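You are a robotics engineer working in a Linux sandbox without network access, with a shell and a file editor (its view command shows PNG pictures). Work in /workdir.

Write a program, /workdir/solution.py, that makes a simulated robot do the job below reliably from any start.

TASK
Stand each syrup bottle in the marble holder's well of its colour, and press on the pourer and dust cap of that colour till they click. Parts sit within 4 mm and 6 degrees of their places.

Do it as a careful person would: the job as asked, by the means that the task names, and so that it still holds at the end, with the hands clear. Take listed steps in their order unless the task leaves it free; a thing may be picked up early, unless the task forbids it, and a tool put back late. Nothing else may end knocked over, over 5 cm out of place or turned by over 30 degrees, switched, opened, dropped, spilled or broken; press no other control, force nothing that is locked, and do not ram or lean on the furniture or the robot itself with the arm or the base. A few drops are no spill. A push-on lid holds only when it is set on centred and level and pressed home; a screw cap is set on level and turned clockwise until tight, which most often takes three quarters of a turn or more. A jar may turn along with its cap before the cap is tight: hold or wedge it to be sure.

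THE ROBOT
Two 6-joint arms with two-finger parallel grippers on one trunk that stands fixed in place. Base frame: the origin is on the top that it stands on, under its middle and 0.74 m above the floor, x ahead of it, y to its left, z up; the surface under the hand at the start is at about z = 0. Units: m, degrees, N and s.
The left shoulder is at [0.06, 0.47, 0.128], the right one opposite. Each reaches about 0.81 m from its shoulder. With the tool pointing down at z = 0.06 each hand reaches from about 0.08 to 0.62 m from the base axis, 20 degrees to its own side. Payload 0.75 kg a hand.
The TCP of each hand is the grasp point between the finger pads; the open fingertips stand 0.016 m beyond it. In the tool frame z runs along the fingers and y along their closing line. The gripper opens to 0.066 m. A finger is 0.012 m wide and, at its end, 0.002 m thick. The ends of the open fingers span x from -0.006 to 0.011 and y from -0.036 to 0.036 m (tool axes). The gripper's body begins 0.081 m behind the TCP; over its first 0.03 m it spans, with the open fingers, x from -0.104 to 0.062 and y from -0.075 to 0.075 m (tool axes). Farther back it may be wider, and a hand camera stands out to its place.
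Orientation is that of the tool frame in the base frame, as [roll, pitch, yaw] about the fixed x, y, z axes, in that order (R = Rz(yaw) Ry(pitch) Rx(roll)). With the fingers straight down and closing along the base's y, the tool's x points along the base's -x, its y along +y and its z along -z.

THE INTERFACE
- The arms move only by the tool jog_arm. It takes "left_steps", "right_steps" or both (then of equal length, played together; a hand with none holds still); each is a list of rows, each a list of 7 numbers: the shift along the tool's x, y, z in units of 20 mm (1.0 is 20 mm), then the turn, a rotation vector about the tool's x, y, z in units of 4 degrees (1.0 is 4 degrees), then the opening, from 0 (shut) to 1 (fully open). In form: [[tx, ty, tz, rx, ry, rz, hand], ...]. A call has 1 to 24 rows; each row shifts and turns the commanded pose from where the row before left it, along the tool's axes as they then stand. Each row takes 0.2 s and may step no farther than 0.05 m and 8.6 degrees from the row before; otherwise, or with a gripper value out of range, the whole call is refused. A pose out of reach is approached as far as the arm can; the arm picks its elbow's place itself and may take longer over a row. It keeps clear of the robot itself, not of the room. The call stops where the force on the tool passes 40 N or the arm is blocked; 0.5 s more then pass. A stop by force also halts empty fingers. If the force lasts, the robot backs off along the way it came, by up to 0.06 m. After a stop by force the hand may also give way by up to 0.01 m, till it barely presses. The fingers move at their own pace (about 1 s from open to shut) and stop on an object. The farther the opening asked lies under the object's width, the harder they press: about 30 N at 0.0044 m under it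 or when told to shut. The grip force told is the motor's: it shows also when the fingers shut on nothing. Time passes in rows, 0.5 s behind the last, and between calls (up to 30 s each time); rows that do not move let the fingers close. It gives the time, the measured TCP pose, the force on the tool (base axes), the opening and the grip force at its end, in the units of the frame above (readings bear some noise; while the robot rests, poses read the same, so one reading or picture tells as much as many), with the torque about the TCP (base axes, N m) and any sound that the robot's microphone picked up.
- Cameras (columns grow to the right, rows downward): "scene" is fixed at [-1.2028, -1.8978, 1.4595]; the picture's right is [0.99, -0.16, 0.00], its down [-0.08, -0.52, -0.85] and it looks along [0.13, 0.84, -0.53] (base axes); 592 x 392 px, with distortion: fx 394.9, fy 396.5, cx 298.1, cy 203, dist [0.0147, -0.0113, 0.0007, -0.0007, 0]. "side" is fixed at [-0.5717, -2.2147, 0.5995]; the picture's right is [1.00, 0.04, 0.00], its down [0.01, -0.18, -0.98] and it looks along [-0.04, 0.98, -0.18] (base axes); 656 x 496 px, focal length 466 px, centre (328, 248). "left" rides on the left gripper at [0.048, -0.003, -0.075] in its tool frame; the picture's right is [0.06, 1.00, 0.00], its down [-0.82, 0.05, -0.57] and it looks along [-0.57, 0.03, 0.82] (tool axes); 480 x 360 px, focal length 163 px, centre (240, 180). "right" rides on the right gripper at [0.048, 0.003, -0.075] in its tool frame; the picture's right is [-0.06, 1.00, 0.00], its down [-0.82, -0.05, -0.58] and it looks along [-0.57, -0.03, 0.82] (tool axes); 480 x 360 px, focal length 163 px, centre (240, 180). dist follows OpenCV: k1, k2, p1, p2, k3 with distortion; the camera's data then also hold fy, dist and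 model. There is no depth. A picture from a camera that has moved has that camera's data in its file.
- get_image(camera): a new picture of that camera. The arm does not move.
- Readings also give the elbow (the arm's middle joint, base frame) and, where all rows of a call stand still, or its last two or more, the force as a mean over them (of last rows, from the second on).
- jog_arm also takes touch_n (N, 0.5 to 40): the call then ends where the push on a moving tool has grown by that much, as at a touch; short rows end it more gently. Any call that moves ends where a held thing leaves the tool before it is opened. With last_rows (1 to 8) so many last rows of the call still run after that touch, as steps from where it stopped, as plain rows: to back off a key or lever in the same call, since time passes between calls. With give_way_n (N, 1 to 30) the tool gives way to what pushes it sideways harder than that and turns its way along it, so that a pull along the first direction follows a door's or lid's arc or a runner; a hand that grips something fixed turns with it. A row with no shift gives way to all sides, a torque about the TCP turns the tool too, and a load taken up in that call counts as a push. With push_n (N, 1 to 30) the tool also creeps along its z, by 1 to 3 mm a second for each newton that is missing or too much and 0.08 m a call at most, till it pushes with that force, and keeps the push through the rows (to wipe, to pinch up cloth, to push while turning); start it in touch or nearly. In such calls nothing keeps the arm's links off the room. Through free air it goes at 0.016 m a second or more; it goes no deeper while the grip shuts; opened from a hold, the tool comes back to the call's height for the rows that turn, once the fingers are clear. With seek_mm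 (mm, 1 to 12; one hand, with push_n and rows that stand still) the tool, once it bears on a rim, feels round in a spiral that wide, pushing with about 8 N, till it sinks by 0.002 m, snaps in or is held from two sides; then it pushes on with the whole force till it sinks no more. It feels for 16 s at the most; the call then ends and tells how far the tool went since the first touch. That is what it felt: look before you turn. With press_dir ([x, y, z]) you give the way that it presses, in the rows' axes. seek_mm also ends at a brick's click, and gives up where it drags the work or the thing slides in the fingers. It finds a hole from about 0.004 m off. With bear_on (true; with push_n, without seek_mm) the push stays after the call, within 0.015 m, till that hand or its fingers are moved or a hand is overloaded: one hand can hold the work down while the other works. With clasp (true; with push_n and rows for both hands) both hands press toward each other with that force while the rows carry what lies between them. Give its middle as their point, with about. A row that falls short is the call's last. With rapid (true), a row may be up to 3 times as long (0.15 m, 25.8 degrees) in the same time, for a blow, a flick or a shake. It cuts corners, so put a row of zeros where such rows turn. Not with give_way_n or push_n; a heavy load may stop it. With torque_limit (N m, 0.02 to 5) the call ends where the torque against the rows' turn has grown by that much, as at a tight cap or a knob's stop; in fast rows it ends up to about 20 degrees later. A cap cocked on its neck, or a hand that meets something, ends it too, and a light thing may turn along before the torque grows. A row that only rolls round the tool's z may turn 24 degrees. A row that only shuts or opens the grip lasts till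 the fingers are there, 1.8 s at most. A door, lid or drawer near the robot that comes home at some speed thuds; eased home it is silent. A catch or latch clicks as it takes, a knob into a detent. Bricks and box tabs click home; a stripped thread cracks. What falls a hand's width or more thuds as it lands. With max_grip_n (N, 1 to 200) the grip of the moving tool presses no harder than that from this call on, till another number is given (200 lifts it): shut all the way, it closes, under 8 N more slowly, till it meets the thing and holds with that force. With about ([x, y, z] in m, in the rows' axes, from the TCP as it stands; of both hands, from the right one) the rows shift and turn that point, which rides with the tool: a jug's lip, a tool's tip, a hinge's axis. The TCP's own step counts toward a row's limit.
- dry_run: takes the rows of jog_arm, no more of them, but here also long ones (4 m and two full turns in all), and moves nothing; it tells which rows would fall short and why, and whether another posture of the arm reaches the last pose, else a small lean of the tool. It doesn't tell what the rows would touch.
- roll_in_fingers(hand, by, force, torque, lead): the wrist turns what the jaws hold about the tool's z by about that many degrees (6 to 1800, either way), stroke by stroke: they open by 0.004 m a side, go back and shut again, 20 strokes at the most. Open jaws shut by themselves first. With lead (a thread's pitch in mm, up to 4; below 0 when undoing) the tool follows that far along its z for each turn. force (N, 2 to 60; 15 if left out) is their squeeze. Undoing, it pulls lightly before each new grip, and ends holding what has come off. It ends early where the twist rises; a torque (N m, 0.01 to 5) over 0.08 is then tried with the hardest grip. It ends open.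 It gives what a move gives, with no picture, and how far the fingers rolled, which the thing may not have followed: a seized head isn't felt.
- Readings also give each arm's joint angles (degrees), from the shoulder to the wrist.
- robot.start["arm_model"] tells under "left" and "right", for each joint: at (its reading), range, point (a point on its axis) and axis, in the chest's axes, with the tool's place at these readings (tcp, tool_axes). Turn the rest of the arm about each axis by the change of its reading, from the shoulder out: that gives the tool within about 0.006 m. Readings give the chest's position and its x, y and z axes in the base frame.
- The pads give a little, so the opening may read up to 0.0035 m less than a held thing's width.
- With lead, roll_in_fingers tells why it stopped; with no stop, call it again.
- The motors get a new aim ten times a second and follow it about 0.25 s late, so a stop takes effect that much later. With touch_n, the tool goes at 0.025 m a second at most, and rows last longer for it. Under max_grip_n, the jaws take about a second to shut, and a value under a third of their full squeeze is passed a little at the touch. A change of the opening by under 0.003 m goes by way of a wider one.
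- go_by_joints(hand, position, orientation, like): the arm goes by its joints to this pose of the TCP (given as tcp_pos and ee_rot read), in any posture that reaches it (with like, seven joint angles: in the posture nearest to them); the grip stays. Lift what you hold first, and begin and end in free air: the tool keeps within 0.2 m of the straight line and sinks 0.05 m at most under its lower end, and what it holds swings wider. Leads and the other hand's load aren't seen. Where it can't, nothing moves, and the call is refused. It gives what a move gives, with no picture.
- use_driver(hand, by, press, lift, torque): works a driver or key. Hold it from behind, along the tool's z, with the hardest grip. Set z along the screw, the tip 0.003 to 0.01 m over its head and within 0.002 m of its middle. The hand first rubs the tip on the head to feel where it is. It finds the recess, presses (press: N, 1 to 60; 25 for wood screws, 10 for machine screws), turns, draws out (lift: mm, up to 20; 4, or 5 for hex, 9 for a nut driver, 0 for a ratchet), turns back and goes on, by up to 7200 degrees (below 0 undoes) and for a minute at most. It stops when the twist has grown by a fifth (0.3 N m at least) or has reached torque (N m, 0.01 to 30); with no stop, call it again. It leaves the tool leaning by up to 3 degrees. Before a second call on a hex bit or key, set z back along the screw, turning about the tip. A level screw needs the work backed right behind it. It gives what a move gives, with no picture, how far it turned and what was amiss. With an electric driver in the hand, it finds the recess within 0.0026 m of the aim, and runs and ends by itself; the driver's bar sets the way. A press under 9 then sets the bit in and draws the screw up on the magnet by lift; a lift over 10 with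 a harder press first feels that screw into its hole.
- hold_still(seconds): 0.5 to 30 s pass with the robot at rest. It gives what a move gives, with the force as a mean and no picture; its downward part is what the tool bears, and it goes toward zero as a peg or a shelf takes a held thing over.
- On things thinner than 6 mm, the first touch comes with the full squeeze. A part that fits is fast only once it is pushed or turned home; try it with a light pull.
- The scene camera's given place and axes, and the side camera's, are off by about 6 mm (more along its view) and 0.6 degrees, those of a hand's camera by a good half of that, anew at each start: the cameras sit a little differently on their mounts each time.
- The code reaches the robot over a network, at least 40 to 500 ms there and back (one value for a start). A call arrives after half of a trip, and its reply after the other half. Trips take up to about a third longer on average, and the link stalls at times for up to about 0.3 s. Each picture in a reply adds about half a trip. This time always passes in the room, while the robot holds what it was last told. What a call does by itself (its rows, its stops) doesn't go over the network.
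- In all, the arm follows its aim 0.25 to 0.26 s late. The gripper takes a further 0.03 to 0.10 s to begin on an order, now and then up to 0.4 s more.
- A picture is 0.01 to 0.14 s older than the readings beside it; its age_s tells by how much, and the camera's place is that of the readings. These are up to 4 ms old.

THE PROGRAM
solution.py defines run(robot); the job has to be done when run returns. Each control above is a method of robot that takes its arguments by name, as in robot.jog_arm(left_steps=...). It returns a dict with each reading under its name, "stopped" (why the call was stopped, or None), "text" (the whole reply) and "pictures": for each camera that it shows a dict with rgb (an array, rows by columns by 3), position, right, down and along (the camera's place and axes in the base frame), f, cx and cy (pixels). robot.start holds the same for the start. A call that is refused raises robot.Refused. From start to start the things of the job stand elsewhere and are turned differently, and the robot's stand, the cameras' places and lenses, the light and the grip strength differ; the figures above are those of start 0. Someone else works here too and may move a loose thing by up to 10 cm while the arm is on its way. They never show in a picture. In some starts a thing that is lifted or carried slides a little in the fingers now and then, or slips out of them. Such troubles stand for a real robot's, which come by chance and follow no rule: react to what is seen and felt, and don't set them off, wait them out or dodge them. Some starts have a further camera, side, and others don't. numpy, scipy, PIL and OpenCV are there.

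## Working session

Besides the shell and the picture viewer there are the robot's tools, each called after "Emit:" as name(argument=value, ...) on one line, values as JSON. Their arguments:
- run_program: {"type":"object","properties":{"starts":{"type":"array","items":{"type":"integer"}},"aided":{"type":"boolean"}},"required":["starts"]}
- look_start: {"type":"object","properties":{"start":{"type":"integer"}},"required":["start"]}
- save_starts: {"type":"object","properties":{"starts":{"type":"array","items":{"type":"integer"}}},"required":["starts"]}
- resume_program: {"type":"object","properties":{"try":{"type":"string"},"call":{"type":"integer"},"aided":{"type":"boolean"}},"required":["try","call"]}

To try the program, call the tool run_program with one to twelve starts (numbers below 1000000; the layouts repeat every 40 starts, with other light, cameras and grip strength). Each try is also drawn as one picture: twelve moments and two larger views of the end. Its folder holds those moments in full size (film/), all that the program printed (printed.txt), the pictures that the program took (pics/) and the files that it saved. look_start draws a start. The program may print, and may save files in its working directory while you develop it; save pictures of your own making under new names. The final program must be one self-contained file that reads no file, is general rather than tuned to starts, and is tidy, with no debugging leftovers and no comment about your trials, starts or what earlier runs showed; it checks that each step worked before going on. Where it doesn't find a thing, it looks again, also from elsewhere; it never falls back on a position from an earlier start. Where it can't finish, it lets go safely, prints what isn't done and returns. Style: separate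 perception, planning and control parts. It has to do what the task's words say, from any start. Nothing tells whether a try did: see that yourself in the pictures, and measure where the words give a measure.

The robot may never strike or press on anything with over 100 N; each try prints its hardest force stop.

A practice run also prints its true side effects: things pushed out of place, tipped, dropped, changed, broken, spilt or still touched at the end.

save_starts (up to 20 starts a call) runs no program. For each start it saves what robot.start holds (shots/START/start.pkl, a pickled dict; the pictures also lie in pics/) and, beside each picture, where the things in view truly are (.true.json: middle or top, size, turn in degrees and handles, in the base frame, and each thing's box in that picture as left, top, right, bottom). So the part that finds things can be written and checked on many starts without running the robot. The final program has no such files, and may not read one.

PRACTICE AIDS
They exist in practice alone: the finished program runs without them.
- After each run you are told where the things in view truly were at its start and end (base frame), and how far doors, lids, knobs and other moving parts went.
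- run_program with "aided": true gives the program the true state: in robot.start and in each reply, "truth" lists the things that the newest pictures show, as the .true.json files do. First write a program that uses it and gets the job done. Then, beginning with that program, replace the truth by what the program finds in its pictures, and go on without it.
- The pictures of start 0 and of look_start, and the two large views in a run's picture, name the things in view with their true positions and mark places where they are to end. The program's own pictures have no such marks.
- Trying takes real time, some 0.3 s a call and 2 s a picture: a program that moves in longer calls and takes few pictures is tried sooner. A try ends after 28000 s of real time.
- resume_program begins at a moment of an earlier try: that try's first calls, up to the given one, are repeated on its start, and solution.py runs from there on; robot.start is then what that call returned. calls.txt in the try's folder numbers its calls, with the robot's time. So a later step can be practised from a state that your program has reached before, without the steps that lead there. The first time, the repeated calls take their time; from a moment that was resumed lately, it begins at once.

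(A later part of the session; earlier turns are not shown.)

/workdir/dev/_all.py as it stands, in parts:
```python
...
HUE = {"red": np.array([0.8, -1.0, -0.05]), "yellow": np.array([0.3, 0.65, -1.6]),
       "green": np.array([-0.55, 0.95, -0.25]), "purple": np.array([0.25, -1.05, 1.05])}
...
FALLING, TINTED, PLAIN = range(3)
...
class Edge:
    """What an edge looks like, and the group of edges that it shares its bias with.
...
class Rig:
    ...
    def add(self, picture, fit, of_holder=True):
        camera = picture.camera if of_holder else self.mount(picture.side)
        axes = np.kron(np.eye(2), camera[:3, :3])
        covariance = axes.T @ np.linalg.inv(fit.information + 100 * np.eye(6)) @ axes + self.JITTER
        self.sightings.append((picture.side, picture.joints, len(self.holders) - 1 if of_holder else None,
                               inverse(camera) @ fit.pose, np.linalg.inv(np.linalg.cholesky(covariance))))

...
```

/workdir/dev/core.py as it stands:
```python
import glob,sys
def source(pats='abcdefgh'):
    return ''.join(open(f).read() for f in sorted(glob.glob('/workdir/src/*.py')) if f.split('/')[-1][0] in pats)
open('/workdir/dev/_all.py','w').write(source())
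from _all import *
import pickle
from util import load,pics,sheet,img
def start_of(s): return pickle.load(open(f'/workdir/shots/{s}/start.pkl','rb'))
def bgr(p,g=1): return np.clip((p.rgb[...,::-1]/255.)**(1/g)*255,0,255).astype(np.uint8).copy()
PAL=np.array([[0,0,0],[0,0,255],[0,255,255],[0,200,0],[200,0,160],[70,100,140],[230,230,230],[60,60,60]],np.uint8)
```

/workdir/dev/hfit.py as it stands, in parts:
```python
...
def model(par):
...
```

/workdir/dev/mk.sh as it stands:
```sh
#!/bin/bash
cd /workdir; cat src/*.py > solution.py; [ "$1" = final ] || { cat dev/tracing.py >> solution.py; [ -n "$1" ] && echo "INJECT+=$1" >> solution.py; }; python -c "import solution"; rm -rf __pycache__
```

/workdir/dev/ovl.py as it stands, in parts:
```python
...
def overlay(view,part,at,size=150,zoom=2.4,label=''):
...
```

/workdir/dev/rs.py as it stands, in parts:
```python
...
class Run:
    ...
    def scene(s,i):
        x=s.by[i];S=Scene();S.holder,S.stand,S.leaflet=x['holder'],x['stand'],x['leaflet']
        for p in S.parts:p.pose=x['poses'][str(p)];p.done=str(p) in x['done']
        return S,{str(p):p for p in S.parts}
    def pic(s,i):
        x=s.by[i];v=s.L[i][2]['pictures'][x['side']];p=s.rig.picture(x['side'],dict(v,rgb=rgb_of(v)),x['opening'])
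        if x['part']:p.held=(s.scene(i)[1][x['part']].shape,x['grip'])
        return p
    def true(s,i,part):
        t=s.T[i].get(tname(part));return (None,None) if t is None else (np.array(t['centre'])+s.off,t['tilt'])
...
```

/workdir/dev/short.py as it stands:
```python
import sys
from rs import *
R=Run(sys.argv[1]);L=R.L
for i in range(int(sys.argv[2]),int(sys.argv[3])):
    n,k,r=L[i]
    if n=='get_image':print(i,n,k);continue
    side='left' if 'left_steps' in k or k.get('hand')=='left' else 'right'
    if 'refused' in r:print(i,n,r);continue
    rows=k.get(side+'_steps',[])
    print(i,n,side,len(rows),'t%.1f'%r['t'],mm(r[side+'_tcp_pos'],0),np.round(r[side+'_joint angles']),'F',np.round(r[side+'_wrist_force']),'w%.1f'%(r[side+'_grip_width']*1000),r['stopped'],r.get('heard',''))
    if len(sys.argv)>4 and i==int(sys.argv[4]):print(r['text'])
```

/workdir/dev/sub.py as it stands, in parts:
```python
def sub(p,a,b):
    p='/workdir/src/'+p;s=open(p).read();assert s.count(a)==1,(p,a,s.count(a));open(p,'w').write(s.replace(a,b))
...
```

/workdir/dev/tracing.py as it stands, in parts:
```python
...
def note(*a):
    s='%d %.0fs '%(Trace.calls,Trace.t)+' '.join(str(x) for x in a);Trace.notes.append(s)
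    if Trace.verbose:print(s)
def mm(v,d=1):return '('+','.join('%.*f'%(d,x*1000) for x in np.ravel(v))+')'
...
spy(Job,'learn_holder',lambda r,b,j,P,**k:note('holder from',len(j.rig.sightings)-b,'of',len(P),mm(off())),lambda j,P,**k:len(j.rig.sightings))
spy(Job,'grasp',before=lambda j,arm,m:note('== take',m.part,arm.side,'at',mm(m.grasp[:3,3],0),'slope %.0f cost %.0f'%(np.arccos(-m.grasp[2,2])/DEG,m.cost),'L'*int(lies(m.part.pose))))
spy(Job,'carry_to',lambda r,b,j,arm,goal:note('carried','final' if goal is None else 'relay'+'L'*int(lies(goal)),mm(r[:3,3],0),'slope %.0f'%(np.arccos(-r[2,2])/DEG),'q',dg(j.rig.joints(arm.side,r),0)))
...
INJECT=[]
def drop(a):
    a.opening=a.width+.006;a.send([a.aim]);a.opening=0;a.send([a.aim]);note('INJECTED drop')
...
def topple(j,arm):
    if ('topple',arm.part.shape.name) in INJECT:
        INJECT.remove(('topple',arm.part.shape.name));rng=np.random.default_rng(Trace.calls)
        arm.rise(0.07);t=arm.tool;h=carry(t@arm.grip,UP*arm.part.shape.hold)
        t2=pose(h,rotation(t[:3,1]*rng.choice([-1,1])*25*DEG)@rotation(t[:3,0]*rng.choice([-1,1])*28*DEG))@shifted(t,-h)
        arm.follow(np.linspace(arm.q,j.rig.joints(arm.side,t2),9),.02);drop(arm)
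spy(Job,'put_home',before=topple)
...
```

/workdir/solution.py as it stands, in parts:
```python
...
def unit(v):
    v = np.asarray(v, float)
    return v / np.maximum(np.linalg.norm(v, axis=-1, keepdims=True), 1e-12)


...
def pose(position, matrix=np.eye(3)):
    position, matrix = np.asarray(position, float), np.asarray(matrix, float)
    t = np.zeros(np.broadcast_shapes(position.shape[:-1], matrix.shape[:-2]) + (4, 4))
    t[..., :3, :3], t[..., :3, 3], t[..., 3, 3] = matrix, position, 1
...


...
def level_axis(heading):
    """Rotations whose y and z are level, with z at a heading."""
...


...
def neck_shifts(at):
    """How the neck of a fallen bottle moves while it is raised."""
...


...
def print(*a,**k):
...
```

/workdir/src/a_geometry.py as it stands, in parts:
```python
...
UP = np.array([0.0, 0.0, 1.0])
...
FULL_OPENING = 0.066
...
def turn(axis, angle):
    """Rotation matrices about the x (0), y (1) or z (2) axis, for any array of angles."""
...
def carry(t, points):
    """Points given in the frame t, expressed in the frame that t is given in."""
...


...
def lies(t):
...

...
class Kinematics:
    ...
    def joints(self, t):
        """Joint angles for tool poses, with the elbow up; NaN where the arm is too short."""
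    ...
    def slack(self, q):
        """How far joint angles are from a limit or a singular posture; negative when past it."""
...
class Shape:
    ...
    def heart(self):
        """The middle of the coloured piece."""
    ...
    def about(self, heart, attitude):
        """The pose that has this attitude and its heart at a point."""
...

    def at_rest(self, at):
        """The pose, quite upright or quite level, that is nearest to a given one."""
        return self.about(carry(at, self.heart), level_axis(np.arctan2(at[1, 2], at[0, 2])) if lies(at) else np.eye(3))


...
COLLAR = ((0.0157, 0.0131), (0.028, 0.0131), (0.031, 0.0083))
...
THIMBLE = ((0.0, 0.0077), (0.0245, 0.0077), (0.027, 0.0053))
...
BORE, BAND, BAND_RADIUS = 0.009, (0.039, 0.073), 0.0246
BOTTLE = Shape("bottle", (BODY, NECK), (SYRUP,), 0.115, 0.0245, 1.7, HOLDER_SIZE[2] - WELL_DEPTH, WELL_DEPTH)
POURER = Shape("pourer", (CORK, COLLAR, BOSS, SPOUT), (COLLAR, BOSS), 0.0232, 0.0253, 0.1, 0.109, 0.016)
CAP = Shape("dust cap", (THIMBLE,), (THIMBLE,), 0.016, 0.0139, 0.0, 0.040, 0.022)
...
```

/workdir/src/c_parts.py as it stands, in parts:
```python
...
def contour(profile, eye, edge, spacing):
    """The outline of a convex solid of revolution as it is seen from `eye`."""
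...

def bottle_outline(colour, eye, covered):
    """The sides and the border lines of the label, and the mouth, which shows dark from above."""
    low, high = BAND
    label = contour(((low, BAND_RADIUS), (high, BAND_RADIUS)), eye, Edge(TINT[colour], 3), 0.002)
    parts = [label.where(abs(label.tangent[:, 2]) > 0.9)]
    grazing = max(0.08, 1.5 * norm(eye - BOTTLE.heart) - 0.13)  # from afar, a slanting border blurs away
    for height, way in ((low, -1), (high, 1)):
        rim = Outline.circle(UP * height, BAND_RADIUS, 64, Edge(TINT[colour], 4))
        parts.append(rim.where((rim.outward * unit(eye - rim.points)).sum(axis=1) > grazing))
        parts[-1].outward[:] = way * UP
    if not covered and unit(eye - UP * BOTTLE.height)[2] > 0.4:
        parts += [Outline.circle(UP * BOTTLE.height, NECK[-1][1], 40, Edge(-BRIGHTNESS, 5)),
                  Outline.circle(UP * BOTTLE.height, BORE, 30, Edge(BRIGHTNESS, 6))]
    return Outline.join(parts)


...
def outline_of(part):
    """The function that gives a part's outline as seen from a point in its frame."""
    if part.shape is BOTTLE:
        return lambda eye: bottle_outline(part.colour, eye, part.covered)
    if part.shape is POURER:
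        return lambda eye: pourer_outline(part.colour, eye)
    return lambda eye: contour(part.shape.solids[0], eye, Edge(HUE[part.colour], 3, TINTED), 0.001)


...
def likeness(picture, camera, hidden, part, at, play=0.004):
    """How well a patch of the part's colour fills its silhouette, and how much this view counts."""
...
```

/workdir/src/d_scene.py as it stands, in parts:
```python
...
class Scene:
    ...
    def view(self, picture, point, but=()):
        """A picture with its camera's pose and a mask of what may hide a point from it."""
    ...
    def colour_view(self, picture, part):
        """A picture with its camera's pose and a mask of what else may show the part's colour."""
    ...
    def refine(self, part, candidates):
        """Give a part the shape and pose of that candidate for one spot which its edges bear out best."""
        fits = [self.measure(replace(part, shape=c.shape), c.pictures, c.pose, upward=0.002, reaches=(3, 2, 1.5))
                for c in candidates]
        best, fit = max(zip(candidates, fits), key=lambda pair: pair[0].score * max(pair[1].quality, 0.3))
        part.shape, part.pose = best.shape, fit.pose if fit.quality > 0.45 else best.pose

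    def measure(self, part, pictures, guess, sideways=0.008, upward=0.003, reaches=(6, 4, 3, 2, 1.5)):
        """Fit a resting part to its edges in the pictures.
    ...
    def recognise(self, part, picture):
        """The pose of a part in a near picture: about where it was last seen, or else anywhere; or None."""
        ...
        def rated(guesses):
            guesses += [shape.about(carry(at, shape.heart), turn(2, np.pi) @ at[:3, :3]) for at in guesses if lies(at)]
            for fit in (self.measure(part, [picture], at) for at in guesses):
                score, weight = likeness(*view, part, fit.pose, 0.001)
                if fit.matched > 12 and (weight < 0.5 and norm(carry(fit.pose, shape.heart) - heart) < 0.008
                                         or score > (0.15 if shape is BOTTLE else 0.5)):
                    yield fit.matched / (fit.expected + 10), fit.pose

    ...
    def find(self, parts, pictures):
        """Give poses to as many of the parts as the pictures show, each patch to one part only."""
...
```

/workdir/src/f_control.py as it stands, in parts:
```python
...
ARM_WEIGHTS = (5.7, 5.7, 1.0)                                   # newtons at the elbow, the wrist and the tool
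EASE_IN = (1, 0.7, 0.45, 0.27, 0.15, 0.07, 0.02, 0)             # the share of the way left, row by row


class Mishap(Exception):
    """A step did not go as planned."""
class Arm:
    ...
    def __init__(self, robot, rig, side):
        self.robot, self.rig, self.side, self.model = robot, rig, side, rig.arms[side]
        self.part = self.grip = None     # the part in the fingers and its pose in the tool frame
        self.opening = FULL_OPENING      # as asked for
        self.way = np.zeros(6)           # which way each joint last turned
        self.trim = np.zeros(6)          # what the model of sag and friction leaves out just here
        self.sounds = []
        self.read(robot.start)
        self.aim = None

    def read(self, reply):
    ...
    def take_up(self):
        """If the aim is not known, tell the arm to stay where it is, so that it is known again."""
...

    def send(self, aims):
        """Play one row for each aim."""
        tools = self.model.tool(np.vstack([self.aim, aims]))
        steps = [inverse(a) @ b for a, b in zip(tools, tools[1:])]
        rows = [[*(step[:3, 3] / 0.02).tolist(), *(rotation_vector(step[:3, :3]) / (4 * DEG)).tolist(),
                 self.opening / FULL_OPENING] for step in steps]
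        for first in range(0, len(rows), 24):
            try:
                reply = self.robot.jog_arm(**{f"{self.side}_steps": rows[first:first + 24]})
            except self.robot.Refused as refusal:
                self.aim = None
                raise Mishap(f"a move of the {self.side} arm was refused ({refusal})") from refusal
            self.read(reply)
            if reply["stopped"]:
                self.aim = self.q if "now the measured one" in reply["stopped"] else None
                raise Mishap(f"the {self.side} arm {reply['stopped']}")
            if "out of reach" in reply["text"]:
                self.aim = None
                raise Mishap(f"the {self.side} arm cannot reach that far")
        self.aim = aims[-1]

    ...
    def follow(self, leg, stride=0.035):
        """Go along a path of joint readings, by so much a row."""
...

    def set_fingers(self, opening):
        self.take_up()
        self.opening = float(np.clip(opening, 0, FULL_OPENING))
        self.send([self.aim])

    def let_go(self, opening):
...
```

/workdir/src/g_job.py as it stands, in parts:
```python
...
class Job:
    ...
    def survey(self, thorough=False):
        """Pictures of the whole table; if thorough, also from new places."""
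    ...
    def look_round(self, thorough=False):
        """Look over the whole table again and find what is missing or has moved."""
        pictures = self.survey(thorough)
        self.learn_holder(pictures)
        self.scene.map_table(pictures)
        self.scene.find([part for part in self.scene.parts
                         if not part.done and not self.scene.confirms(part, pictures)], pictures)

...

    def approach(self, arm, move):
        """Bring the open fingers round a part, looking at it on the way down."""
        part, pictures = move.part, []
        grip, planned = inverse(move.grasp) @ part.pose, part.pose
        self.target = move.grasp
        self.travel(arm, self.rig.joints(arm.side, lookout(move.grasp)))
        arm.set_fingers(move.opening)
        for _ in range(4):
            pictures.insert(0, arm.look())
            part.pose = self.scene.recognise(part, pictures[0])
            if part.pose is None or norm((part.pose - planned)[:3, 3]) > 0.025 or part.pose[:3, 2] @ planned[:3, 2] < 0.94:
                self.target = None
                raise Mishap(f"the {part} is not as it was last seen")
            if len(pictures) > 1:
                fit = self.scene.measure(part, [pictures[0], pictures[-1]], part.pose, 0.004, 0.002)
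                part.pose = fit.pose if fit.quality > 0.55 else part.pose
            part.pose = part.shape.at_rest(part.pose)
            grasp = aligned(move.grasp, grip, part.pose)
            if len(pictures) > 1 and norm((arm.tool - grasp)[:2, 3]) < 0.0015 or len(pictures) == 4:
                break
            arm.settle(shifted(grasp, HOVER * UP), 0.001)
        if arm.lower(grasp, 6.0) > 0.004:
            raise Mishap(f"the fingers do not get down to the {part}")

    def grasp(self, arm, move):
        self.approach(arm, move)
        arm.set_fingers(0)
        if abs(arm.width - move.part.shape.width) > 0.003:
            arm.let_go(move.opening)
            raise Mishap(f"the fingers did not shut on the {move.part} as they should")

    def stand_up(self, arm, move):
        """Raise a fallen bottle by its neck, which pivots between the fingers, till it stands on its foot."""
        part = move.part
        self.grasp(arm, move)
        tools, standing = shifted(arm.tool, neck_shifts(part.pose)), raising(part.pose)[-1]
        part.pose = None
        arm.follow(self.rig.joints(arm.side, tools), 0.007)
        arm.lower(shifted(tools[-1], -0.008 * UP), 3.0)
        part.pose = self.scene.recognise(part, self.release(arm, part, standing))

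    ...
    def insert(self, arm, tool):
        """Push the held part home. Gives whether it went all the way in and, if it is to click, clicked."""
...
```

```bash
cd /workdir && awk '$1>=170 && $1<=232' runs/022_start41/notes.txt | cut -c1-150 | grep -v settled; echo ......;  awk '$1>=321' runs/022_start41/notes.txt | cut -c1-150 | grep "HOME\|FIND\|PRINT\|take" | head -30; echo ....; awk '$1>=268 && $1<=330' runs/022_start73/notes.txt | cut -c1-150 | grep -v "settled\|recog"
```

```text
172 368s  released TRUE(1,1,0) tilt 0
172 368s == take red bottle left at (292,289,33) slope 0 cost 7 L
176 374s  recognise red bottle e(-1,-3,-2) lean 91
176 374s PRINT Trying another way: the red bottle is not as it was last seen.
177 377s == take red bottle left at (255,417,28) slope 14 cost 7 L
180 380s  recognise red bottle e(-1,-3,-3) lean 90
183 387s  recognise red bottle e(-2,-3,-1) lean 90
183 387s  measure red bottle 2 q0.89/156 d(-0.0,0.1,0.9) e(-1,-3,-1)
189 397s  lowered in 6 (-0.2,0.8,0.3) 
191 404s TRUTH moved blood orange syrup bottle [0.268, 0.371, 0.022] [0.287, 0.288, 0.098] 76
193 407s TRUTH moved blood orange syrup bottle [0.287, 0.285, 0.097] [0.287, 0.286, 0.09] 76
194 409s  lowered in 2 (-0.1,0.6,0.8) 
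196 412s TRUTH moved blood orange syrup bottle [0.287, 0.284, 0.092] [0.286, 0.291, 0.022] 92
198 414s  released e(-10,41,38)T92
198 414s  recognise red bottle e(-1,-1,-0) lean 90
198 414s == take red bottle left at (274,341,31) slope 0 cost 7 L
201 418s  recognise red bottle e(-1,-2,-2) lean 90
204 425s  recognise red bottle e(-1,-3,-1) lean 90
204 425s  measure red bottle 2 q0.89/148 d(-0.4,1.2,1.2) e(-1,-1,-0)
209 433s  lowered in 5 (0.7,1.5,-0.0) 
211 440s TRUTH moved blood orange syrup bottle [0.286, 0.291, 0.022] [0.305, 0.285, 0.024] 89
211 440s STOPPED stopped in row 23 (left hand): the held thing left the tool; the commanded pose is now the measured one
211 440s PRINT Trying another way: the left arm stopped in row 23 (left hand): the held thing left the tool; the commanded pose is now the measured on
221 466s FIND 3 rb:e(2,-37,0)L
221 466s == take yellow bottle left at (103,126,33) slope 0 cost 7 L
224 473s  recognise yellow bottle e(-1,-2,-2) lean 90
224 473s PRINT Trying another way: the yellow bottle is not as it was last seen.
225 476s == take purple pourer right at (446,-233,31) slope 10 cost 1 
229 486s  recognise purple pourer e(2,0,-4) lean 0
......
321 657s HOME? purple dust cap 1 False
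328 672s HOME? purple dust cap 3 False
359 724s HOME? purple dust cap 17 False
359 724s HOME? purple bottle 17 False
359 724s FIND 17 pb:e(1,-1,-1)
359 724s == take purple bottle right at (307,-76,166) slope 10 cost 1 
362 732s PRINT Trying another way: the purple bottle is not as it was last seen.
370 749s FIND 3 pb:e(3,0,-1)
370 749s == take purple bottle right at (309,-75,166) slope 10 cost 1 
373 756s PRINT Trying another way: the purple bottle is not as it was last seen.
381 774s FIND 3 pb:e(2,3,-2)
381 774s == take purple bottle right at (308,-72,165) slope 10 cost 1 
384 782s PRINT Trying another way: the purple bottle is not as it was last seen.
392 800s FIND 3 pb:e(1,-1,0)
392 800s == take purple bottle right at (307,-76,167) slope 10 cost 1 
395 808s PRINT Trying another way: the purple bottle is not as it was last seen.
403 825s FIND 3 pb:e(-0,0,-0)
403 825s == take purple bottle right at (306,-75,167) slope 10 cost 1 
406 833s PRINT Trying another way: the purple bottle is not as it was last seen.
414 852s FIND 3 pb:e(1,-1,1)
414 852s == take purple bottle right at (307,-76,167) slope 10 cost 1 
417 860s PRINT Trying another way: the purple bottle is not as it was last seen.
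425 877s FIND 3 pb:e(2,0,-1)
425 877s == take purple bottle right at (308,-75,166) slope 10 cost 1 
428 885s PRINT Trying another way: the purple bottle is not as it was last seen.
436 903s FIND 3 pb:e(2,-0,-0)
436 903s == take purple bottle right at (308,-75,167) slope 10 cost 1 
439 911s PRINT Trying another way: the purple bottle is not as it was last seen.
447 930s FIND 3 pb:e(14,7,-39)L
447 930s == take purple bottle right at (303,-119,75) slope 18 cost 9 L
....
268 533s == take red bottle left at (377,465,31) slope 0 cost 7 L
274 542s  measure red bottle 2 q0.75/137 d(-0.0,-0.1,1.3) e(1,-0,-0)
280 554s  lowered in 6 (0.6,1.8,-3.6) 
282 560s TRUTH moved blood orange syrup bottle [0.328, 0.449, 0.022] [0.249, 0.421, 0.09] 66
284 563s TRUTH moved blood orange syrup bottle [0.246, 0.419, 0.089] [0.247, 0.419, 0.08] 66
285 565s  lowered in 2 (-0.3,0.1,0.2) 
287 567s TRUTH moved blood orange syrup bottle [0.249, 0.418, 0.082] [0.277, 0.432, 0.022] 92
289 569s  released e(16,2,39)T92
289 569s == take red bottle left at (326,448,31) slope 0 cost 7 L
295 578s  measure red bottle 2 q0.84/135 d(-0.5,-0.4,1.7) e(-0,-0,1)
300 586s  lowered in 5 (0.4,0.6,-1.2) 
302 593s TRUTH moved blood orange syrup bottle [0.277, 0.433, 0.022] [0.198, 0.4, 0.108] 82
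305 598s  lowered in 3 (0.9,-0.3,1.0) 
307 600s TRUTH moved blood orange syrup bottle [0.194, 0.401, 0.104] [0.229, 0.325, 0.023] 91
309 602s  released e(14,92,39)T92
309 602s == take red bottle left at (274,361,31) slope 16 cost 8 L
316 614s  measure red bottle 2 q0.88/149 d(-0.1,0.0,0.3) e(0,-0,1)
321 622s  lowered in 5 (0.9,0.2,-1.1) 
323 629s TRUTH moved blood orange syrup bottle [0.227, 0.327, 0.022] [0.156, 0.275, 0.098] 78
324 631s TRUTH moved blood orange syrup bottle [0.156, 0.275, 0.098] [0.154, 0.275, 0.09] 79
325 633s  lowered in 2 (1.6,-0.3,0.3) 
327 635s TRUTH moved blood orange syrup bottle [0.159, 0.273, 0.093] [0.114, 0.349, 0.022] 92
329 637s  released e(82,-43,40)T92
329 637s == take purple pourer right at (135,-35,31) slope 10 cost 1 
```

```bash
cd /workdir && cat > /tmp/tl.py <<'E'
GRIP=6
def show(tag,r):
    print(tag,r['left_tcp_pos'],r['left_wrist_force'],r['left_grip_width'],r['left_finger_force'],r['stopped'],[(t['centre'],t['tilt']) for t in r.get('truth',[]) if t['name'] in('blood orange syrup bottle',)])
def run(robot):
    s=robot.start;show('start',s)
    c=np.array([t['centre'] for t in s['truth'] if t['name']=='blood orange syrup bottle'][0])
    M=Rotation.from_euler('xyz',s['left_ee_rot'],degrees=True).as_matrix()
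    a=unit(M[:,0]*[1,1,0]);a*=np.sign(a@(np.array(s['left_tcp_pos'])-c))
    sh=neck_shifts(pose([0,0,.024],level_axis(np.arctan2(a[1],a[0]))))
    show('shut',robot.jog_arm(left_steps=[[0,0,0,0,0,0,0]],max_grip_n=GRIP))
    d=np.diff(sh,axis=0)@M/.02
    for i in range(0,18,2):show(90-5*(i+2),robot.jog_arm(left_steps=[[*x.tolist(),0,0,0,0] for x in d[i:i+2]]))
    show('open',robot.jog_arm(left_steps=[[0,0,0,0,0,0,.8]],max_grip_n=200))
E
cat src/[a-e]*.py /tmp/tl.py > solution.py
```

```text
(no output)
```

Emit:
resume_program(try="022_start41", call=189, aided=true)

```text
start 41: the program ran to its end; ended at 412 s after 11 calls; force stops 0; side effects: none; picture: runs/023_start41/film.png
truly, at the start (base frame, m): marble bottle holder middle [0.314, 0.033, 0.021], turned -85.0 degrees; blood orange syrup bottle middle [0.335, 0.254, 0.063], turned 56.0 degrees; lemon syrup bottle middle [0.132, 0.09, 0.063], turned -8.0 degrees; mint syrup bottle middle [0.234, 0.251, 0.063], turned -94.0 degrees; blackcurrant syrup bottle middle [0.14, 0.264, 0.063], turned 136.0 degrees; red pourer middle [0.439, 0.117, 0.031], turned 42.0 degrees; red dust cap middle [0.285, -0.318, 0.04], turned 88.0 degrees; yellow pourer middle [0.078, -0.058, 0.031], turned 82.0 degrees; yellow dust cap middle [0.361, -0.185, 0.04], turned 9.0 degrees; green pourer middle [0.171, -0.279, 0.031], turned 167.0 degrees; green dust cap middle [0.287, -0.26, 0.04], turned 88.0 degrees; purple pourer middle [0.444, -0.236, 0.031], turned -5.0 degrees; purple dust cap middle [0.275, -0.348, 0.04], turned 146.0 degrees; pourer stand middle [0.316, -0.29, 0.013], turned -92.0 degrees; syrup leaflet middle [0.6, 0.118, 0.133], turned -92.0 degrees
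truly, at the end (base frame, m): marble bottle holder middle [0.314, 0.033, 0.021], turned -85.0 degrees; blood orange syrup bottle middle [0.285, 0.32, 0.063], turned -36.0 degrees; lemon syrup bottle middle [0.083, 0.048, 0.022], turned -13.0 degrees; mint syrup bottle middle [0.329, -0.004, 0.077], turned -106.0 degrees; blackcurrant syrup bottle middle [0.336, -0.079, 0.077], turned 87.0 degrees; red pourer middle [0.439, 0.117, 0.031], turned 42.0 degrees; red dust cap middle [0.285, -0.318, 0.04], turned 88.0 degrees; yellow pourer middle [0.078, -0.058, 0.031], turned 82.0 degrees; yellow dust cap middle [0.361, -0.185, 0.04], turned 9.0 degrees; green pourer middle [0.171, -0.279, 0.031], turned 167.0 degrees; green dust cap middle [0.287, -0.26, 0.04], turned 88.0 degrees; purple pourer middle [0.444, -0.236, 0.031], turned -5.0 degrees; purple dust cap middle [0.275, -0.348, 0.04], turned 146.0 degrees; pourer stand middle [0.316, -0.29, 0.013], turned -92.0 degrees; syrup leaflet middle [0.6, 0.118, 0.133], turned -92.0 degrees
start [0.2527, 0.4146, 0.0289] [0.4, -1.1, 1.6] 0.0509 0.1 None [([0.268, 0.372, 0.022], 92)]
shut [0.2519, 0.4157, 0.0278] [3.2, -1.4, 1.3] 0.0247 6.6 None [([0.268, 0.371, 0.022], 92)]
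80 [0.2466, 0.4185, 0.0426] [0.3, -1.2, -4.9] 0.0245 6.5 None [([0.262, 0.375, 0.03], 84)]
70 [0.2476, 0.4179, 0.0613] [0.7, -1.2, -3.8] 0.0243 5.7 None [([0.263, 0.376, 0.039], 74)]
60 [0.2493, 0.4154, 0.0768] [1.7, 0.2, -4.8] 0.0238 4.0 None [([0.264, 0.376, 0.046], 66)]
50 [0.252, 0.4086, 0.0908] [1.1, 0.1, -4.2] 0.0236 4.0 None [([0.266, 0.373, 0.053], 57)]
40 [0.2554, 0.4, 0.103] [-0.9, 1.3, -2.9] 0.0238 4.0 None [([0.268, 0.369, 0.058], 48)]
30 [0.2596, 0.3898, 0.1122] [-3.3, 2.7, -2.6] 0.0238 4.5 None [([0.272, 0.364, 0.061], 40)]
20 [0.268, 0.3741, 0.1188] [-2.9, 4.8, 4.2] 0.0243 5.6 None [([0.277, 0.355, 0.064], 32)]
10 [0.2756, 0.3538, 0.1211] [-4.2, 4.0, 6.9] 0.0245 6.3 None [([0.281, 0.344, 0.066], 21)]
0 [0.282, 0.3308, 0.1224] [-3.2, 1.3, 13.6] 0.0249 6.7 None [([0.285, 0.33, 0.065], 9)]
open [0.283, 0.3287, 0.1186] [0.2, -0.5, 1.4] 0.0528 0.1 None [([0.285, 0.32, 0.063], 0)]
```

```bash
cd /workdir/dev && python short.py 022_start59 132 140 | cut -c1-150; cat ovl.py | head -30; cat > tt.py <<'E'
from rs import *
R=Run('022_start41')
ims=[]
for i in (362,373,224,176):
    S,P=R.scene(i);ims.append(bgr(R.pic(i),1.3))
cv2.imwrite('/tmp/a.png',np.vstack([np.hstack(ims[:2]),np.hstack(ims[2:])]))
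E
python tt.py
```

```text
132 jog_arm left 1 t272.0 (167,321,125) [ 63. -35.   0. 142.  -8.  69.  66.] F [ 0.  1. -1.] w24.1 None 
133 get_image {'camera': 'left'}
134 jog_arm left 5 t274.0 (167,322,149) [ 63. -36.   0. 138.  -8.  74.  65.] F [-1.  0. -7.] w24.1 None 
135 get_image {'camera': 'left'}
136 jog_arm left 8 t276.6 (169,320,216) [ 63. -36.   0. 125.  -8.  88.  63.] F [ 0. -1. -6.] w24.1 None 
137 jog_arm left 7 t278.8 (166,326,214) [ 84. -64.   0. 145. -29.  67.  79.] F [ 0. -1. -0.] w24.1 None 
138 jog_arm left 1 t279.9 (167,326,214) [ 84. -64.   0. 145. -30.  67.  80.] F [ 2. -0.  2.] w30.1 None thud
139 jog_arm left 1 t281.1 (166,325,215) [ 83. -65.   0. 145. -29.  66.  78.] F [-2. -1.  1.] w0.0 None 
from core import *
def overlay(view,part,at,size=150,zoom=2.4,label=''):
    p,cam,hid=view;rel=inverse(cam)@at;o=outline_of(part)(inverse(rel)[:3,3]);seen=carry(rel,o.points);px=p.pixels(seen)
    c=p.pixels(carry(rel,UP*part.shape.height*.55));h=size/2
    M=np.array([[zoom,0,-(c[0]-h*.75)*zoom],[0,zoom,-(c[1]-h)*zoom]]);a=cv2.warpAffine(bgr(p,1.5),M,(int(size*zoom*.75),int(size*zoom)),flags=cv2.INTER_CUBIC)
    vis=p.sample(cv2.dilate(hid,np.ones((5,5))),px,1)==0
    pl=np.cross(seen,o.tangent@rel[:3,:3].T);pl*=np.sign((pl*(o.outward@rel[:3,:3].T)).sum(1))[:,None];n=unit(pl[:,:2])
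    m,ok=find_edges(p,px,n,o,1.5)
    for q,v,k,e in zip(px@M[:,:2].T+M[:,2],vis,ok,m):
        if v:cv2.circle(a,tuple((q*16).astype(int)),14,(0,255,255) if k and abs(e)<.7 else (255,0,255),-1,cv2.LINE_AA,4)
    cv2.putText(a,label,(3,14),0,.45,(255,255,255));g=vis&ok
    return a,o.where(g),(m*seen[:,2]/p.focal*1000)[g]
```

View /tmp/a.png

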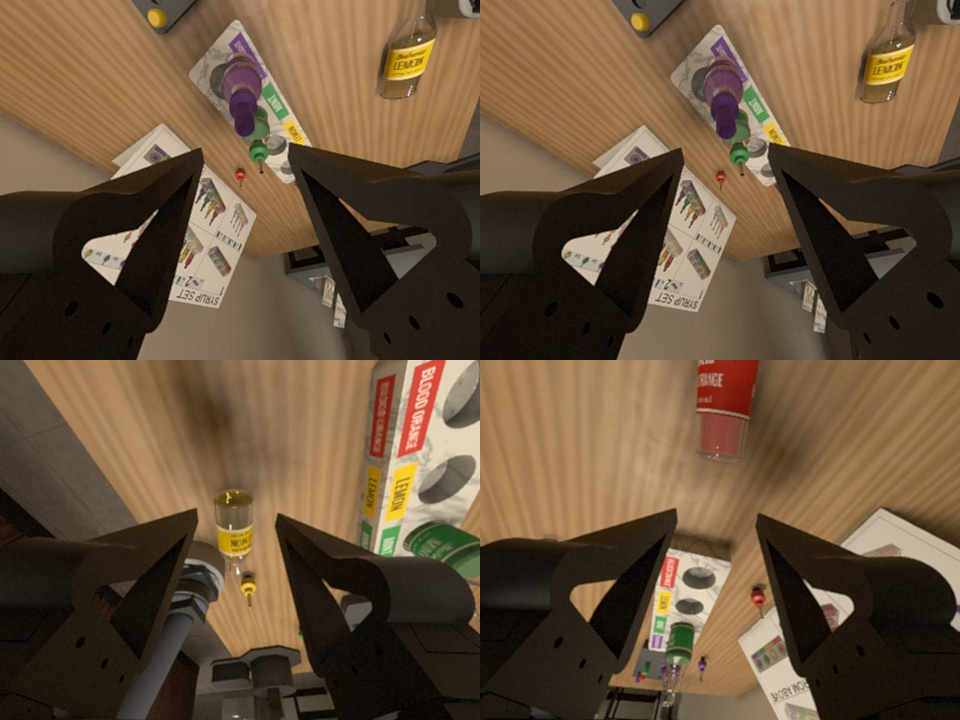

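```bash
cd /workdir && sed -n '/^class Edge/,/^def sight_holder/p' src/b_vision.py | head -190
```

```text
class Edge:
    """What an edge looks like, and the group of edges that it shares its bias with.

    At a FALLING edge the `channel` mix of red, green and blue falls going outward; a TINTED
    edge is any change with that hue on its inside; a PLAIN edge is any change at all.
    """
    channel: np.ndarray
    group: int = 0
    kind: int = FALLING


@dataclass
class Outline:
    """Points on a thing's edges."""
    points: np.ndarray
    tangent: np.ndarray
    outward: np.ndarray
    channel: np.ndarray
    group: np.ndarray
    kind: np.ndarray

    @staticmethod
    def of(points, tangent, outward, edge):
        shape = np.shape(points)
        return Outline(*(np.broadcast_to(v, shape) for v in (points, tangent, outward, edge.channel)),
                       np.full(shape[0], edge.group), np.full(shape[0], edge.kind))

    @staticmethod
    def line(start, end, outward, count, edge):
        share = (np.arange(count)[:, None] + 0.5) / count
        start, end = np.asarray(start, float), np.asarray(end, float)
        return Outline.of(start + share * (end - start), unit(end - start), outward, edge)

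    @staticmethod
    def circle(centre, radius, count, edge):
        angle = np.arange(count) * 2 * np.pi / count
        outward = np.stack([np.cos(angle), np.sin(angle), 0 * angle], axis=1)
        return Outline.of(centre + radius * outward, np.cross(UP, outward), outward, edge)

    @staticmethod
    def join(parts):
        return Outline(*(np.concatenate(column) for column in zip(*(vars(p).values() for p in parts))))

    def where(self, keep):
        return Outline(*(column[keep] for column in vars(self).values()))


@dataclass
class Fit:
    pose: np.ndarray
    information: np.ndarray
    matched: int
    expected: int

    @property
    def quality(self):
        return self.matched / max(self.expected, 1)


EDGE_NOISE = 0.6
EDGE_BIAS = np.array([0.15] * 3 + [0.5] * 4)  # how far blur may push each group of edges outward
EDGE_GROUPS = len(EDGE_BIAS)


def edge_strength(strip, outline):
    """How much each step along each normal looks like the outline's edge; a step is a quarter pixel."""
    slope = -4 * gaussian_filter1d(strip, 2.5, axis=1, order=1)
    fall = (slope * outline.channel[:, None]).sum(axis=2)
    change = norm(slope) / np.sqrt(gaussian_filter1d(norm(strip), 4, axis=1) / 100 + 0.05)
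    hue = gaussian_filter1d((unit(strip + 4) * outline.channel[:, None]).sum(axis=2), 3, axis=1)
    tinted = np.pad(np.clip((hue - HUE_RANGE[0]) / np.ptp(HUE_RANGE), 0, 1), ((0, 0), (7, 7)), mode="edge")
    border = gaussian_filter1d(tinted[:, :-14] * (1 - 0.75 * tinted[:, 14:]), 2, axis=1)
    kind = outline.kind[:, None]
    return np.where(kind == FALLING, fall, change), np.select([kind == TINTED, kind == PLAIN], [border, 0.5], 1.0)


def find_edges(picture, pixels, normal, outline, reach):
    """How far along each normal the nearest clear edge lies, and whether there is one."""
    steps = np.arange(-reach - 3, reach + 3.01, 0.25)
    strip = picture.sample(picture.floats, pixels[:, None] + steps[None, :, None] * normal[:, None], blend=cv2.INTER_LINEAR)
    level, trust = edge_strength(strip, outline)
    peak = np.zeros_like(level)
    peak[:, 12:-12] = (level * trust)[:, 12:-12] * (level[:, 12:-12] >= np.maximum(level[:, 11:-13], level[:, 13:-11]))
    best = np.clip((peak * np.exp(-0.5 * (steps / reach) ** 2)).argmax(axis=1), 1, len(steps) - 2)
    row = np.arange(len(best))
    before, top, after = level[row, best - 1], level[row, best], level[row, best + 1]
    fine = np.clip(0.5 * (before - after) / np.minimum(before - 2 * top + after, -1e-6), -1, 1)
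    return steps[best] + 0.25 * fine, peak[row, best] > 2.2


def edge_equations(picture, camera, hidden, outline, at, reach):
    """For each visible point of an outline: its miss in pixels and how a nudge changes that."""
    relative = inverse(camera) @ at
    seen = carry(relative, outline.points)
    pixels = picture.pixels(seen)
    visible = (seen[:, 2] > 0.01) & (picture.sample(hidden, pixels, outside=1) == 0)
    outline, seen, pixels = outline.where(visible), seen[visible], pixels[visible]
    plane = np.cross(seen, outline.tangent @ relative[:3, :3].T)
    plane *= np.sign((plane * (outline.outward @ relative[:3, :3].T)).sum(axis=1))[:, None]
    plane /= np.maximum(norm(plane[:, :2]), 1e-12)[:, None]
    if not visible.any():
        return np.zeros((0, 6 + EDGE_GROUPS)), np.zeros(0), 0
    miss, found = find_edges(picture, pixels, plane[:, :2], outline, reach)
    slope = (plane * picture.focal / seen[:, 2:]) @ camera[:3, :3].T
    rows = np.hstack([slope, np.cross(outline.points @ at[:3, :3].T, slope), np.eye(EDGE_GROUPS)[outline.group]])
    return rows[found], miss[found], int(visible.sum())


def fit_outline(views, outline_of, guess, spread, reaches=(5, 3, 2, 1.5), start=None):
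    """Fit a thing's pose to its edges in views, each a picture, its camera's pose and a mask.

    `outline_of` gives the outline as seen from a point in the thing's frame; `spread` holds
    the standard deviations, or the covariance, of the six-vector by which `guess` may be off.
    """
    spread = np.asarray(spread, float)
    covariance = spread if spread.ndim == 2 else np.diag(spread ** 2)
    prior = np.diag(np.r_[np.zeros(6), EDGE_BIAS ** -2])
    prior[:6, :6] = np.linalg.inv(covariance)
    edge = np.ones((9, 9), np.uint8)
    views = [(picture, camera, cv2.dilate(np.pad(hidden[1:-1, 1:-1], 1, constant_values=1), edge[:5, :5]))
             for picture, camera, hidden in views]
    at = guess if start is None else start
    for reach in reaches:
        parts = [edge_equations(picture, camera, hidden, outline_of(carry(inverse(at), camera[:3, 3])), at, reach)
                 for picture, camera, hidden in views]
        rows, miss = np.vstack([p[0] for p in parts]), np.concatenate([p[1] for p in parts])
        offset, step = np.r_[difference(at, guess), np.zeros(EDGE_GROUPS)], np.zeros(6 + EDGE_GROUPS)
        for scale in reach * np.array([1.0, 0.5, 0.3, 0.25, 0.25]):
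            weight = 1 / (1 + ((miss - rows @ step) / scale) ** 2) / EDGE_NOISE ** 2
            data = rows.T * weight @ rows
            step = np.linalg.solve(data + prior, rows.T * weight @ miss - prior @ offset)
        at = nudged(at, step)
    bias = np.linalg.inv(data[6:, 6:] + prior[6:, 6:])
    return Fit(at, data[:6, :6] - data[:6, 6:] @ bias @ data[6:, :6],
               int((abs(miss - rows @ step) < 0.7).sum()), sum(p[2] for p in parts))


# ---- the holder, which also serves as the target that the arms are calibrated on ----

def rectangle(middle, size, counts, edge):
    x, y = np.diag([size[0], size[1], 0])[:2] / 2
    return [Outline.line(middle + way * across - 0.85 * run, middle + way * across + 0.85 * run,
                         way * unit(across), count, edge)
            for run, across, count in ((x, y, counts[0]), (y, x, counts[1])) for way in (-1, 1)]


HOLDER_OUTLINE = Outline.join(
    rectangle(UP * HOLDER_SIZE[2], HOLDER_SIZE, (40, 14), Edge(BLUENESS))
    + [Outline.circle(well_middle(c), WELL_RADIUS, 24, Edge(-BRIGHTNESS, 1)) for c in COLOURS]
    + [side for c in COLOURS for side in rectangle(label_middle(c), LABEL_SIZE, (10, 4), Edge(LABEL_EDGE[c], 2))])


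def holder_guesses(picture):
    """Poses of the holder at which a row of coloured patches would be its labels."""
    spots = {}
    for colour in COLOURS:
        spots[colour] = []
        for pixels in picture.blobs(colour, 12):
            (x, y), size, _ = cv2.minAreaRect(picture.on_plane(pixels, HOLDER_SIZE[2])[:, :2].astype(np.float32))
            if 0.045 < max(size) < 0.09 and 0.009 < min(size) < 0.05:
                spots[colour].append(np.array([x, y]))
    guesses = []
    for first, second in itertools.combinations(COLOURS, 2):
        span = label_middle(second)[0] - label_middle(first)[0]
        for a, b in itertools.product(spots[first], spots[second]):
            if abs(norm(b - a) / span - 1) < 0.2:
                heading = turn(2, np.arctan2(*(b - a)[::-1]))
                middle = (label_middle(first) + label_middle(second)) / 2 * [1, 1, 0]
                at = pose(np.r_[(a + b) / 2, 0] - heading @ middle, heading)
                votes = sum(any(norm(carry(at, label_middle(c))[:2] - s) < 0.02 for s in spots[c]) for c in COLOURS)
                guesses.append((votes, span, at))
    return [g[2] for g in sorted(guesses, key=lambda g: (-g[0], -g[1]))[:3]]


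def sight_holder(picture, hidden):
```

```bash
cd /workdir && python - <<'E'
import sys;sys.path.insert(0,'dev')
from sub import *
sub('c_parts.py','''def bottle_outline(colour, eye, covered):
    """The sides and the border lines of the label, and the mouth, which shows dark from above."""
    low, high = BAND
''','''def bottle_outline(bottle, eye):
    """The sides and the border lines of the label; and the mouth, which shows dark from above, or what is on it."""
    colour, (low, high) = bottle.colour, BAND
''')
sub('c_parts.py','''    if not covered and unit(eye - UP * BOTTLE.height)[2] > 0.4:
''','''    if bottle.covered:
        pieces = [(COLLAR, POURER.seat)] + [(THIMBLE, POURER.seat + CAP.seat)] * bottle.top.covered
        parts += [contour(np.add(solid, [seat, 0]), eye, Edge(HUE[colour], 3, TINTED), 0.001) for solid, seat in pieces]
    elif unit(eye - UP * BOTTLE.height)[2] > 0.4:
''')
sub('c_parts.py','bottle_outline(part.colour, eye, part.covered)','bottle_outline(part, eye)')
sub('a_geometry.py','''    def at_rest(self, at):''','''    def both_ways(self, at):
        """A pose and, if it is a lying one, the same turned end for end about the heart."""
        return [at] + [self.about(carry(at, self.heart), turn(2, np.pi) @ at[:3, :3])] * int(lies(at))

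    def at_rest(self, at):''')
sub('d_scene.py','''            guesses += [shape.about(carry(at, shape.heart), turn(2, np.pi) @ at[:3, :3]) for at in guesses if lies(at)]
            for fit in (self.measure(part, [picture], at) for at in guesses):
''','''            for fit in (self.measure(part, [picture], at) for guess in guesses for at in shape.both_ways(guess)):
''')
sub('d_scene.py','''        fits = [self.measure(replace(part, shape=c.shape)''','''        candidates = [replace(c, pose=at) for c in candidates for at in c.shape.both_ways(c.pose)]
        fits = [self.measure(replace(part, shape=c.shape)''')
sub('f_control.py','''    def send(self, aims):
        """Play one row for each aim."""''','''    def send(self, aims, **options):
        """Play one row for each aim."""''')
sub('f_control.py','''rows[first:first + 24]})''','''rows[first:first + 24]}, **options)''')
sub('f_control.py','''    def set_fingers(self, opening):
        self.take_up()
        self.opening = float(np.clip(opening, 0, FULL_OPENING))
        self.send([self.aim])
''','''    def set_fingers(self, opening, squeeze=FULL_SQUEEZE):
        self.take_up()
        options = {} if squeeze == self.squeeze else {"max_grip_n": squeeze}
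        self.opening, self.squeeze = float(np.clip(opening, 0, FULL_OPENING)), squeeze
        self.send([self.aim], **options)
''')
sub('f_control.py','''        self.opening = FULL_OPENING      # as asked for
''','''        self.opening = FULL_OPENING      # as asked for
        self.squeeze = FULL_SQUEEZE      # the limit on the grip's force
''')
sub('f_control.py','''# the share of the way left, row by row
''','''# the share of the way left, row by row
FULL_SQUEEZE, LIGHT_SQUEEZE = 200, 6                            # no limit, and one that lets a bottle pivot
''')
sub('g_job.py','''    def grasp(self, arm, move):
        self.approach(arm, move)
        arm.set_fingers(0)
''','''    def grasp(self, arm, move, squeeze=FULL_SQUEEZE):
        self.approach(arm, move)
        arm.set_fingers(0, squeeze)
''')
sub('g_job.py','''        self.grasp(arm, move)
        tools, standing''','''        self.grasp(arm, move, LIGHT_SQUEEZE)
        tools, standing''')
sub('g_job.py','''        pictures = self.survey(thorough)
''','''        pictures = self.survey(thorough)
        if not pictures:
            raise Mishap("neither arm gets to a place to look from")
''')
s=open('dev/tracing.py').read()
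s=s.replace("before=lambda j,arm,m:note('== take'","before=lambda j,arm,m,*x:note('== take'")
s=s.replace("        arm.follow(np.linspace(arm.q,j.rig.joints(arm.side,t2),9),.02);drop(arm)","        q=j.rig.joints(arm.side,t2)\n        if arm.model.slack(q)>0:arm.follow(np.linspace(arm.q,q,9),.02);drop(arm)\n        else:INJECT.append(('topple','bottle'))")
open('dev/tracing.py','w').write(s)
E
dev/mk.sh "[('topple','bottle'),('topple','bottle'),('unseat','dust cap')]"; cd dev; cat > tt.py <<'E'
from rs import *
from ovl import overlay
ims=[]
for n in('022_start41','022_start49','022_start73'):
    R=Run(n)
    I=[x['i'] for x in R.S if x['by']=='approach' and x['about']=='purple bottle' and 'purple dust cap' in x['done']][:3]
    for i in I:
        S,P=R.scene(i);p=P['purple bottle'];pic=R.pic(i);r=S.recognise(p,pic);c,_=R.true(i,p)
        f=S.measure(p,[pic],p.pose)
        print(n,i,None if r is None else mm(carry(r,UP*.0625)-c),f.matched,f.expected,likeness(*S.colour_view(pic,p),p,f.pose,.001))
        if i==I[0]:ims.append(overlay(S.view(pic,carry(f.pose,p.shape.heart),[p]),p,f.pose,130,3)[0])
    # flips
    for l in open(f'/workdir/runs/{n}/notes.txt'):
        if ' FIND 3 ' in l and l.strip().endswith('L'):
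            i=int(l.split()[0]);I=[x['i'] for x in R.S if x['i']<=i][-3:];S,P=R.scene(I[-1]);S.table=None
            p=[p for p in S.parts if p.colour[0]+p.shape.name[0]==l.split()[4][:2]][0]
            S.find([p],[R.pic(k) for k in I]);c,t=R.true(i,p);print('   ',l.strip(),'->',mm(carry(p.pose,UP*.0625)-c,0),lies(p.pose),t)
cv2.imwrite('/tmp/a.png',np.hstack(ims))
E
OMP_NUM_THREADS=1 python tt.py
```

```text
022_start41 362 (1.2,-0.4,-1.5) 107 162 (0.694560669456067, 0.502741358760429)
022_start41 373 (1.3,-0.3,-1.6) 107 162 (0.6938628158844765, 0.5059975520195839)
022_start41 384 (1.2,-0.0,-3.0) 103 162 (0.6963168867268936, 0.5221153846153845)
    92 218s FIND 3 rb:e(7,-33,2)L -> (-1,-2,-0) True 92
    118 269s FIND 3 yb:e(5,28,2)L -> (-1,1,2) True 92
    221 466s FIND 3 rb:e(2,-37,0)L -> (-2,-2,0) True 89
    447 930s FIND 3 pb:e(14,7,-39)L -> (14,7,-39) True 0
022_start49 428 (-0.3,-1.7,0.7) 107 166 (0.6476030277544155, 0.3543707377557346)
022_start49 439 (0.0,-1.6,0.2) 105 164 (0.6598023064250412, 0.33838748495788207)
022_start49 453 (0.4,-1.7,0.4) 105 166 (0.6417290108063175, 0.3582867783985102)
    92 229s FIND 3 yb:e(11,41,-39)L -> (11,41,-39) True 0
    124 301s FIND 3 rb:e(-32,-21,-25)L -> (-9,-55,-30) True 57
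    217 503s FIND 3 rb:e(-8,-3,-29)L -> (-8,-2,-29) True 57
022_start73 545 (-0.8,-0.4,-2.0) 108 166 (0.7268553940321346, 0.490653008962868)
022_start73 556 (-1.2,-0.5,-1.2) 100 164 (0.7329881656804734, 0.49870129870129865)
022_start73 567 (-1.5,-0.7,-0.5) 107 162 (0.716715976331361, 0.46873857404021924)
    94 206s FIND 3 rb:e(-26,-12,2)L -> (1,-1,1) True 92
```

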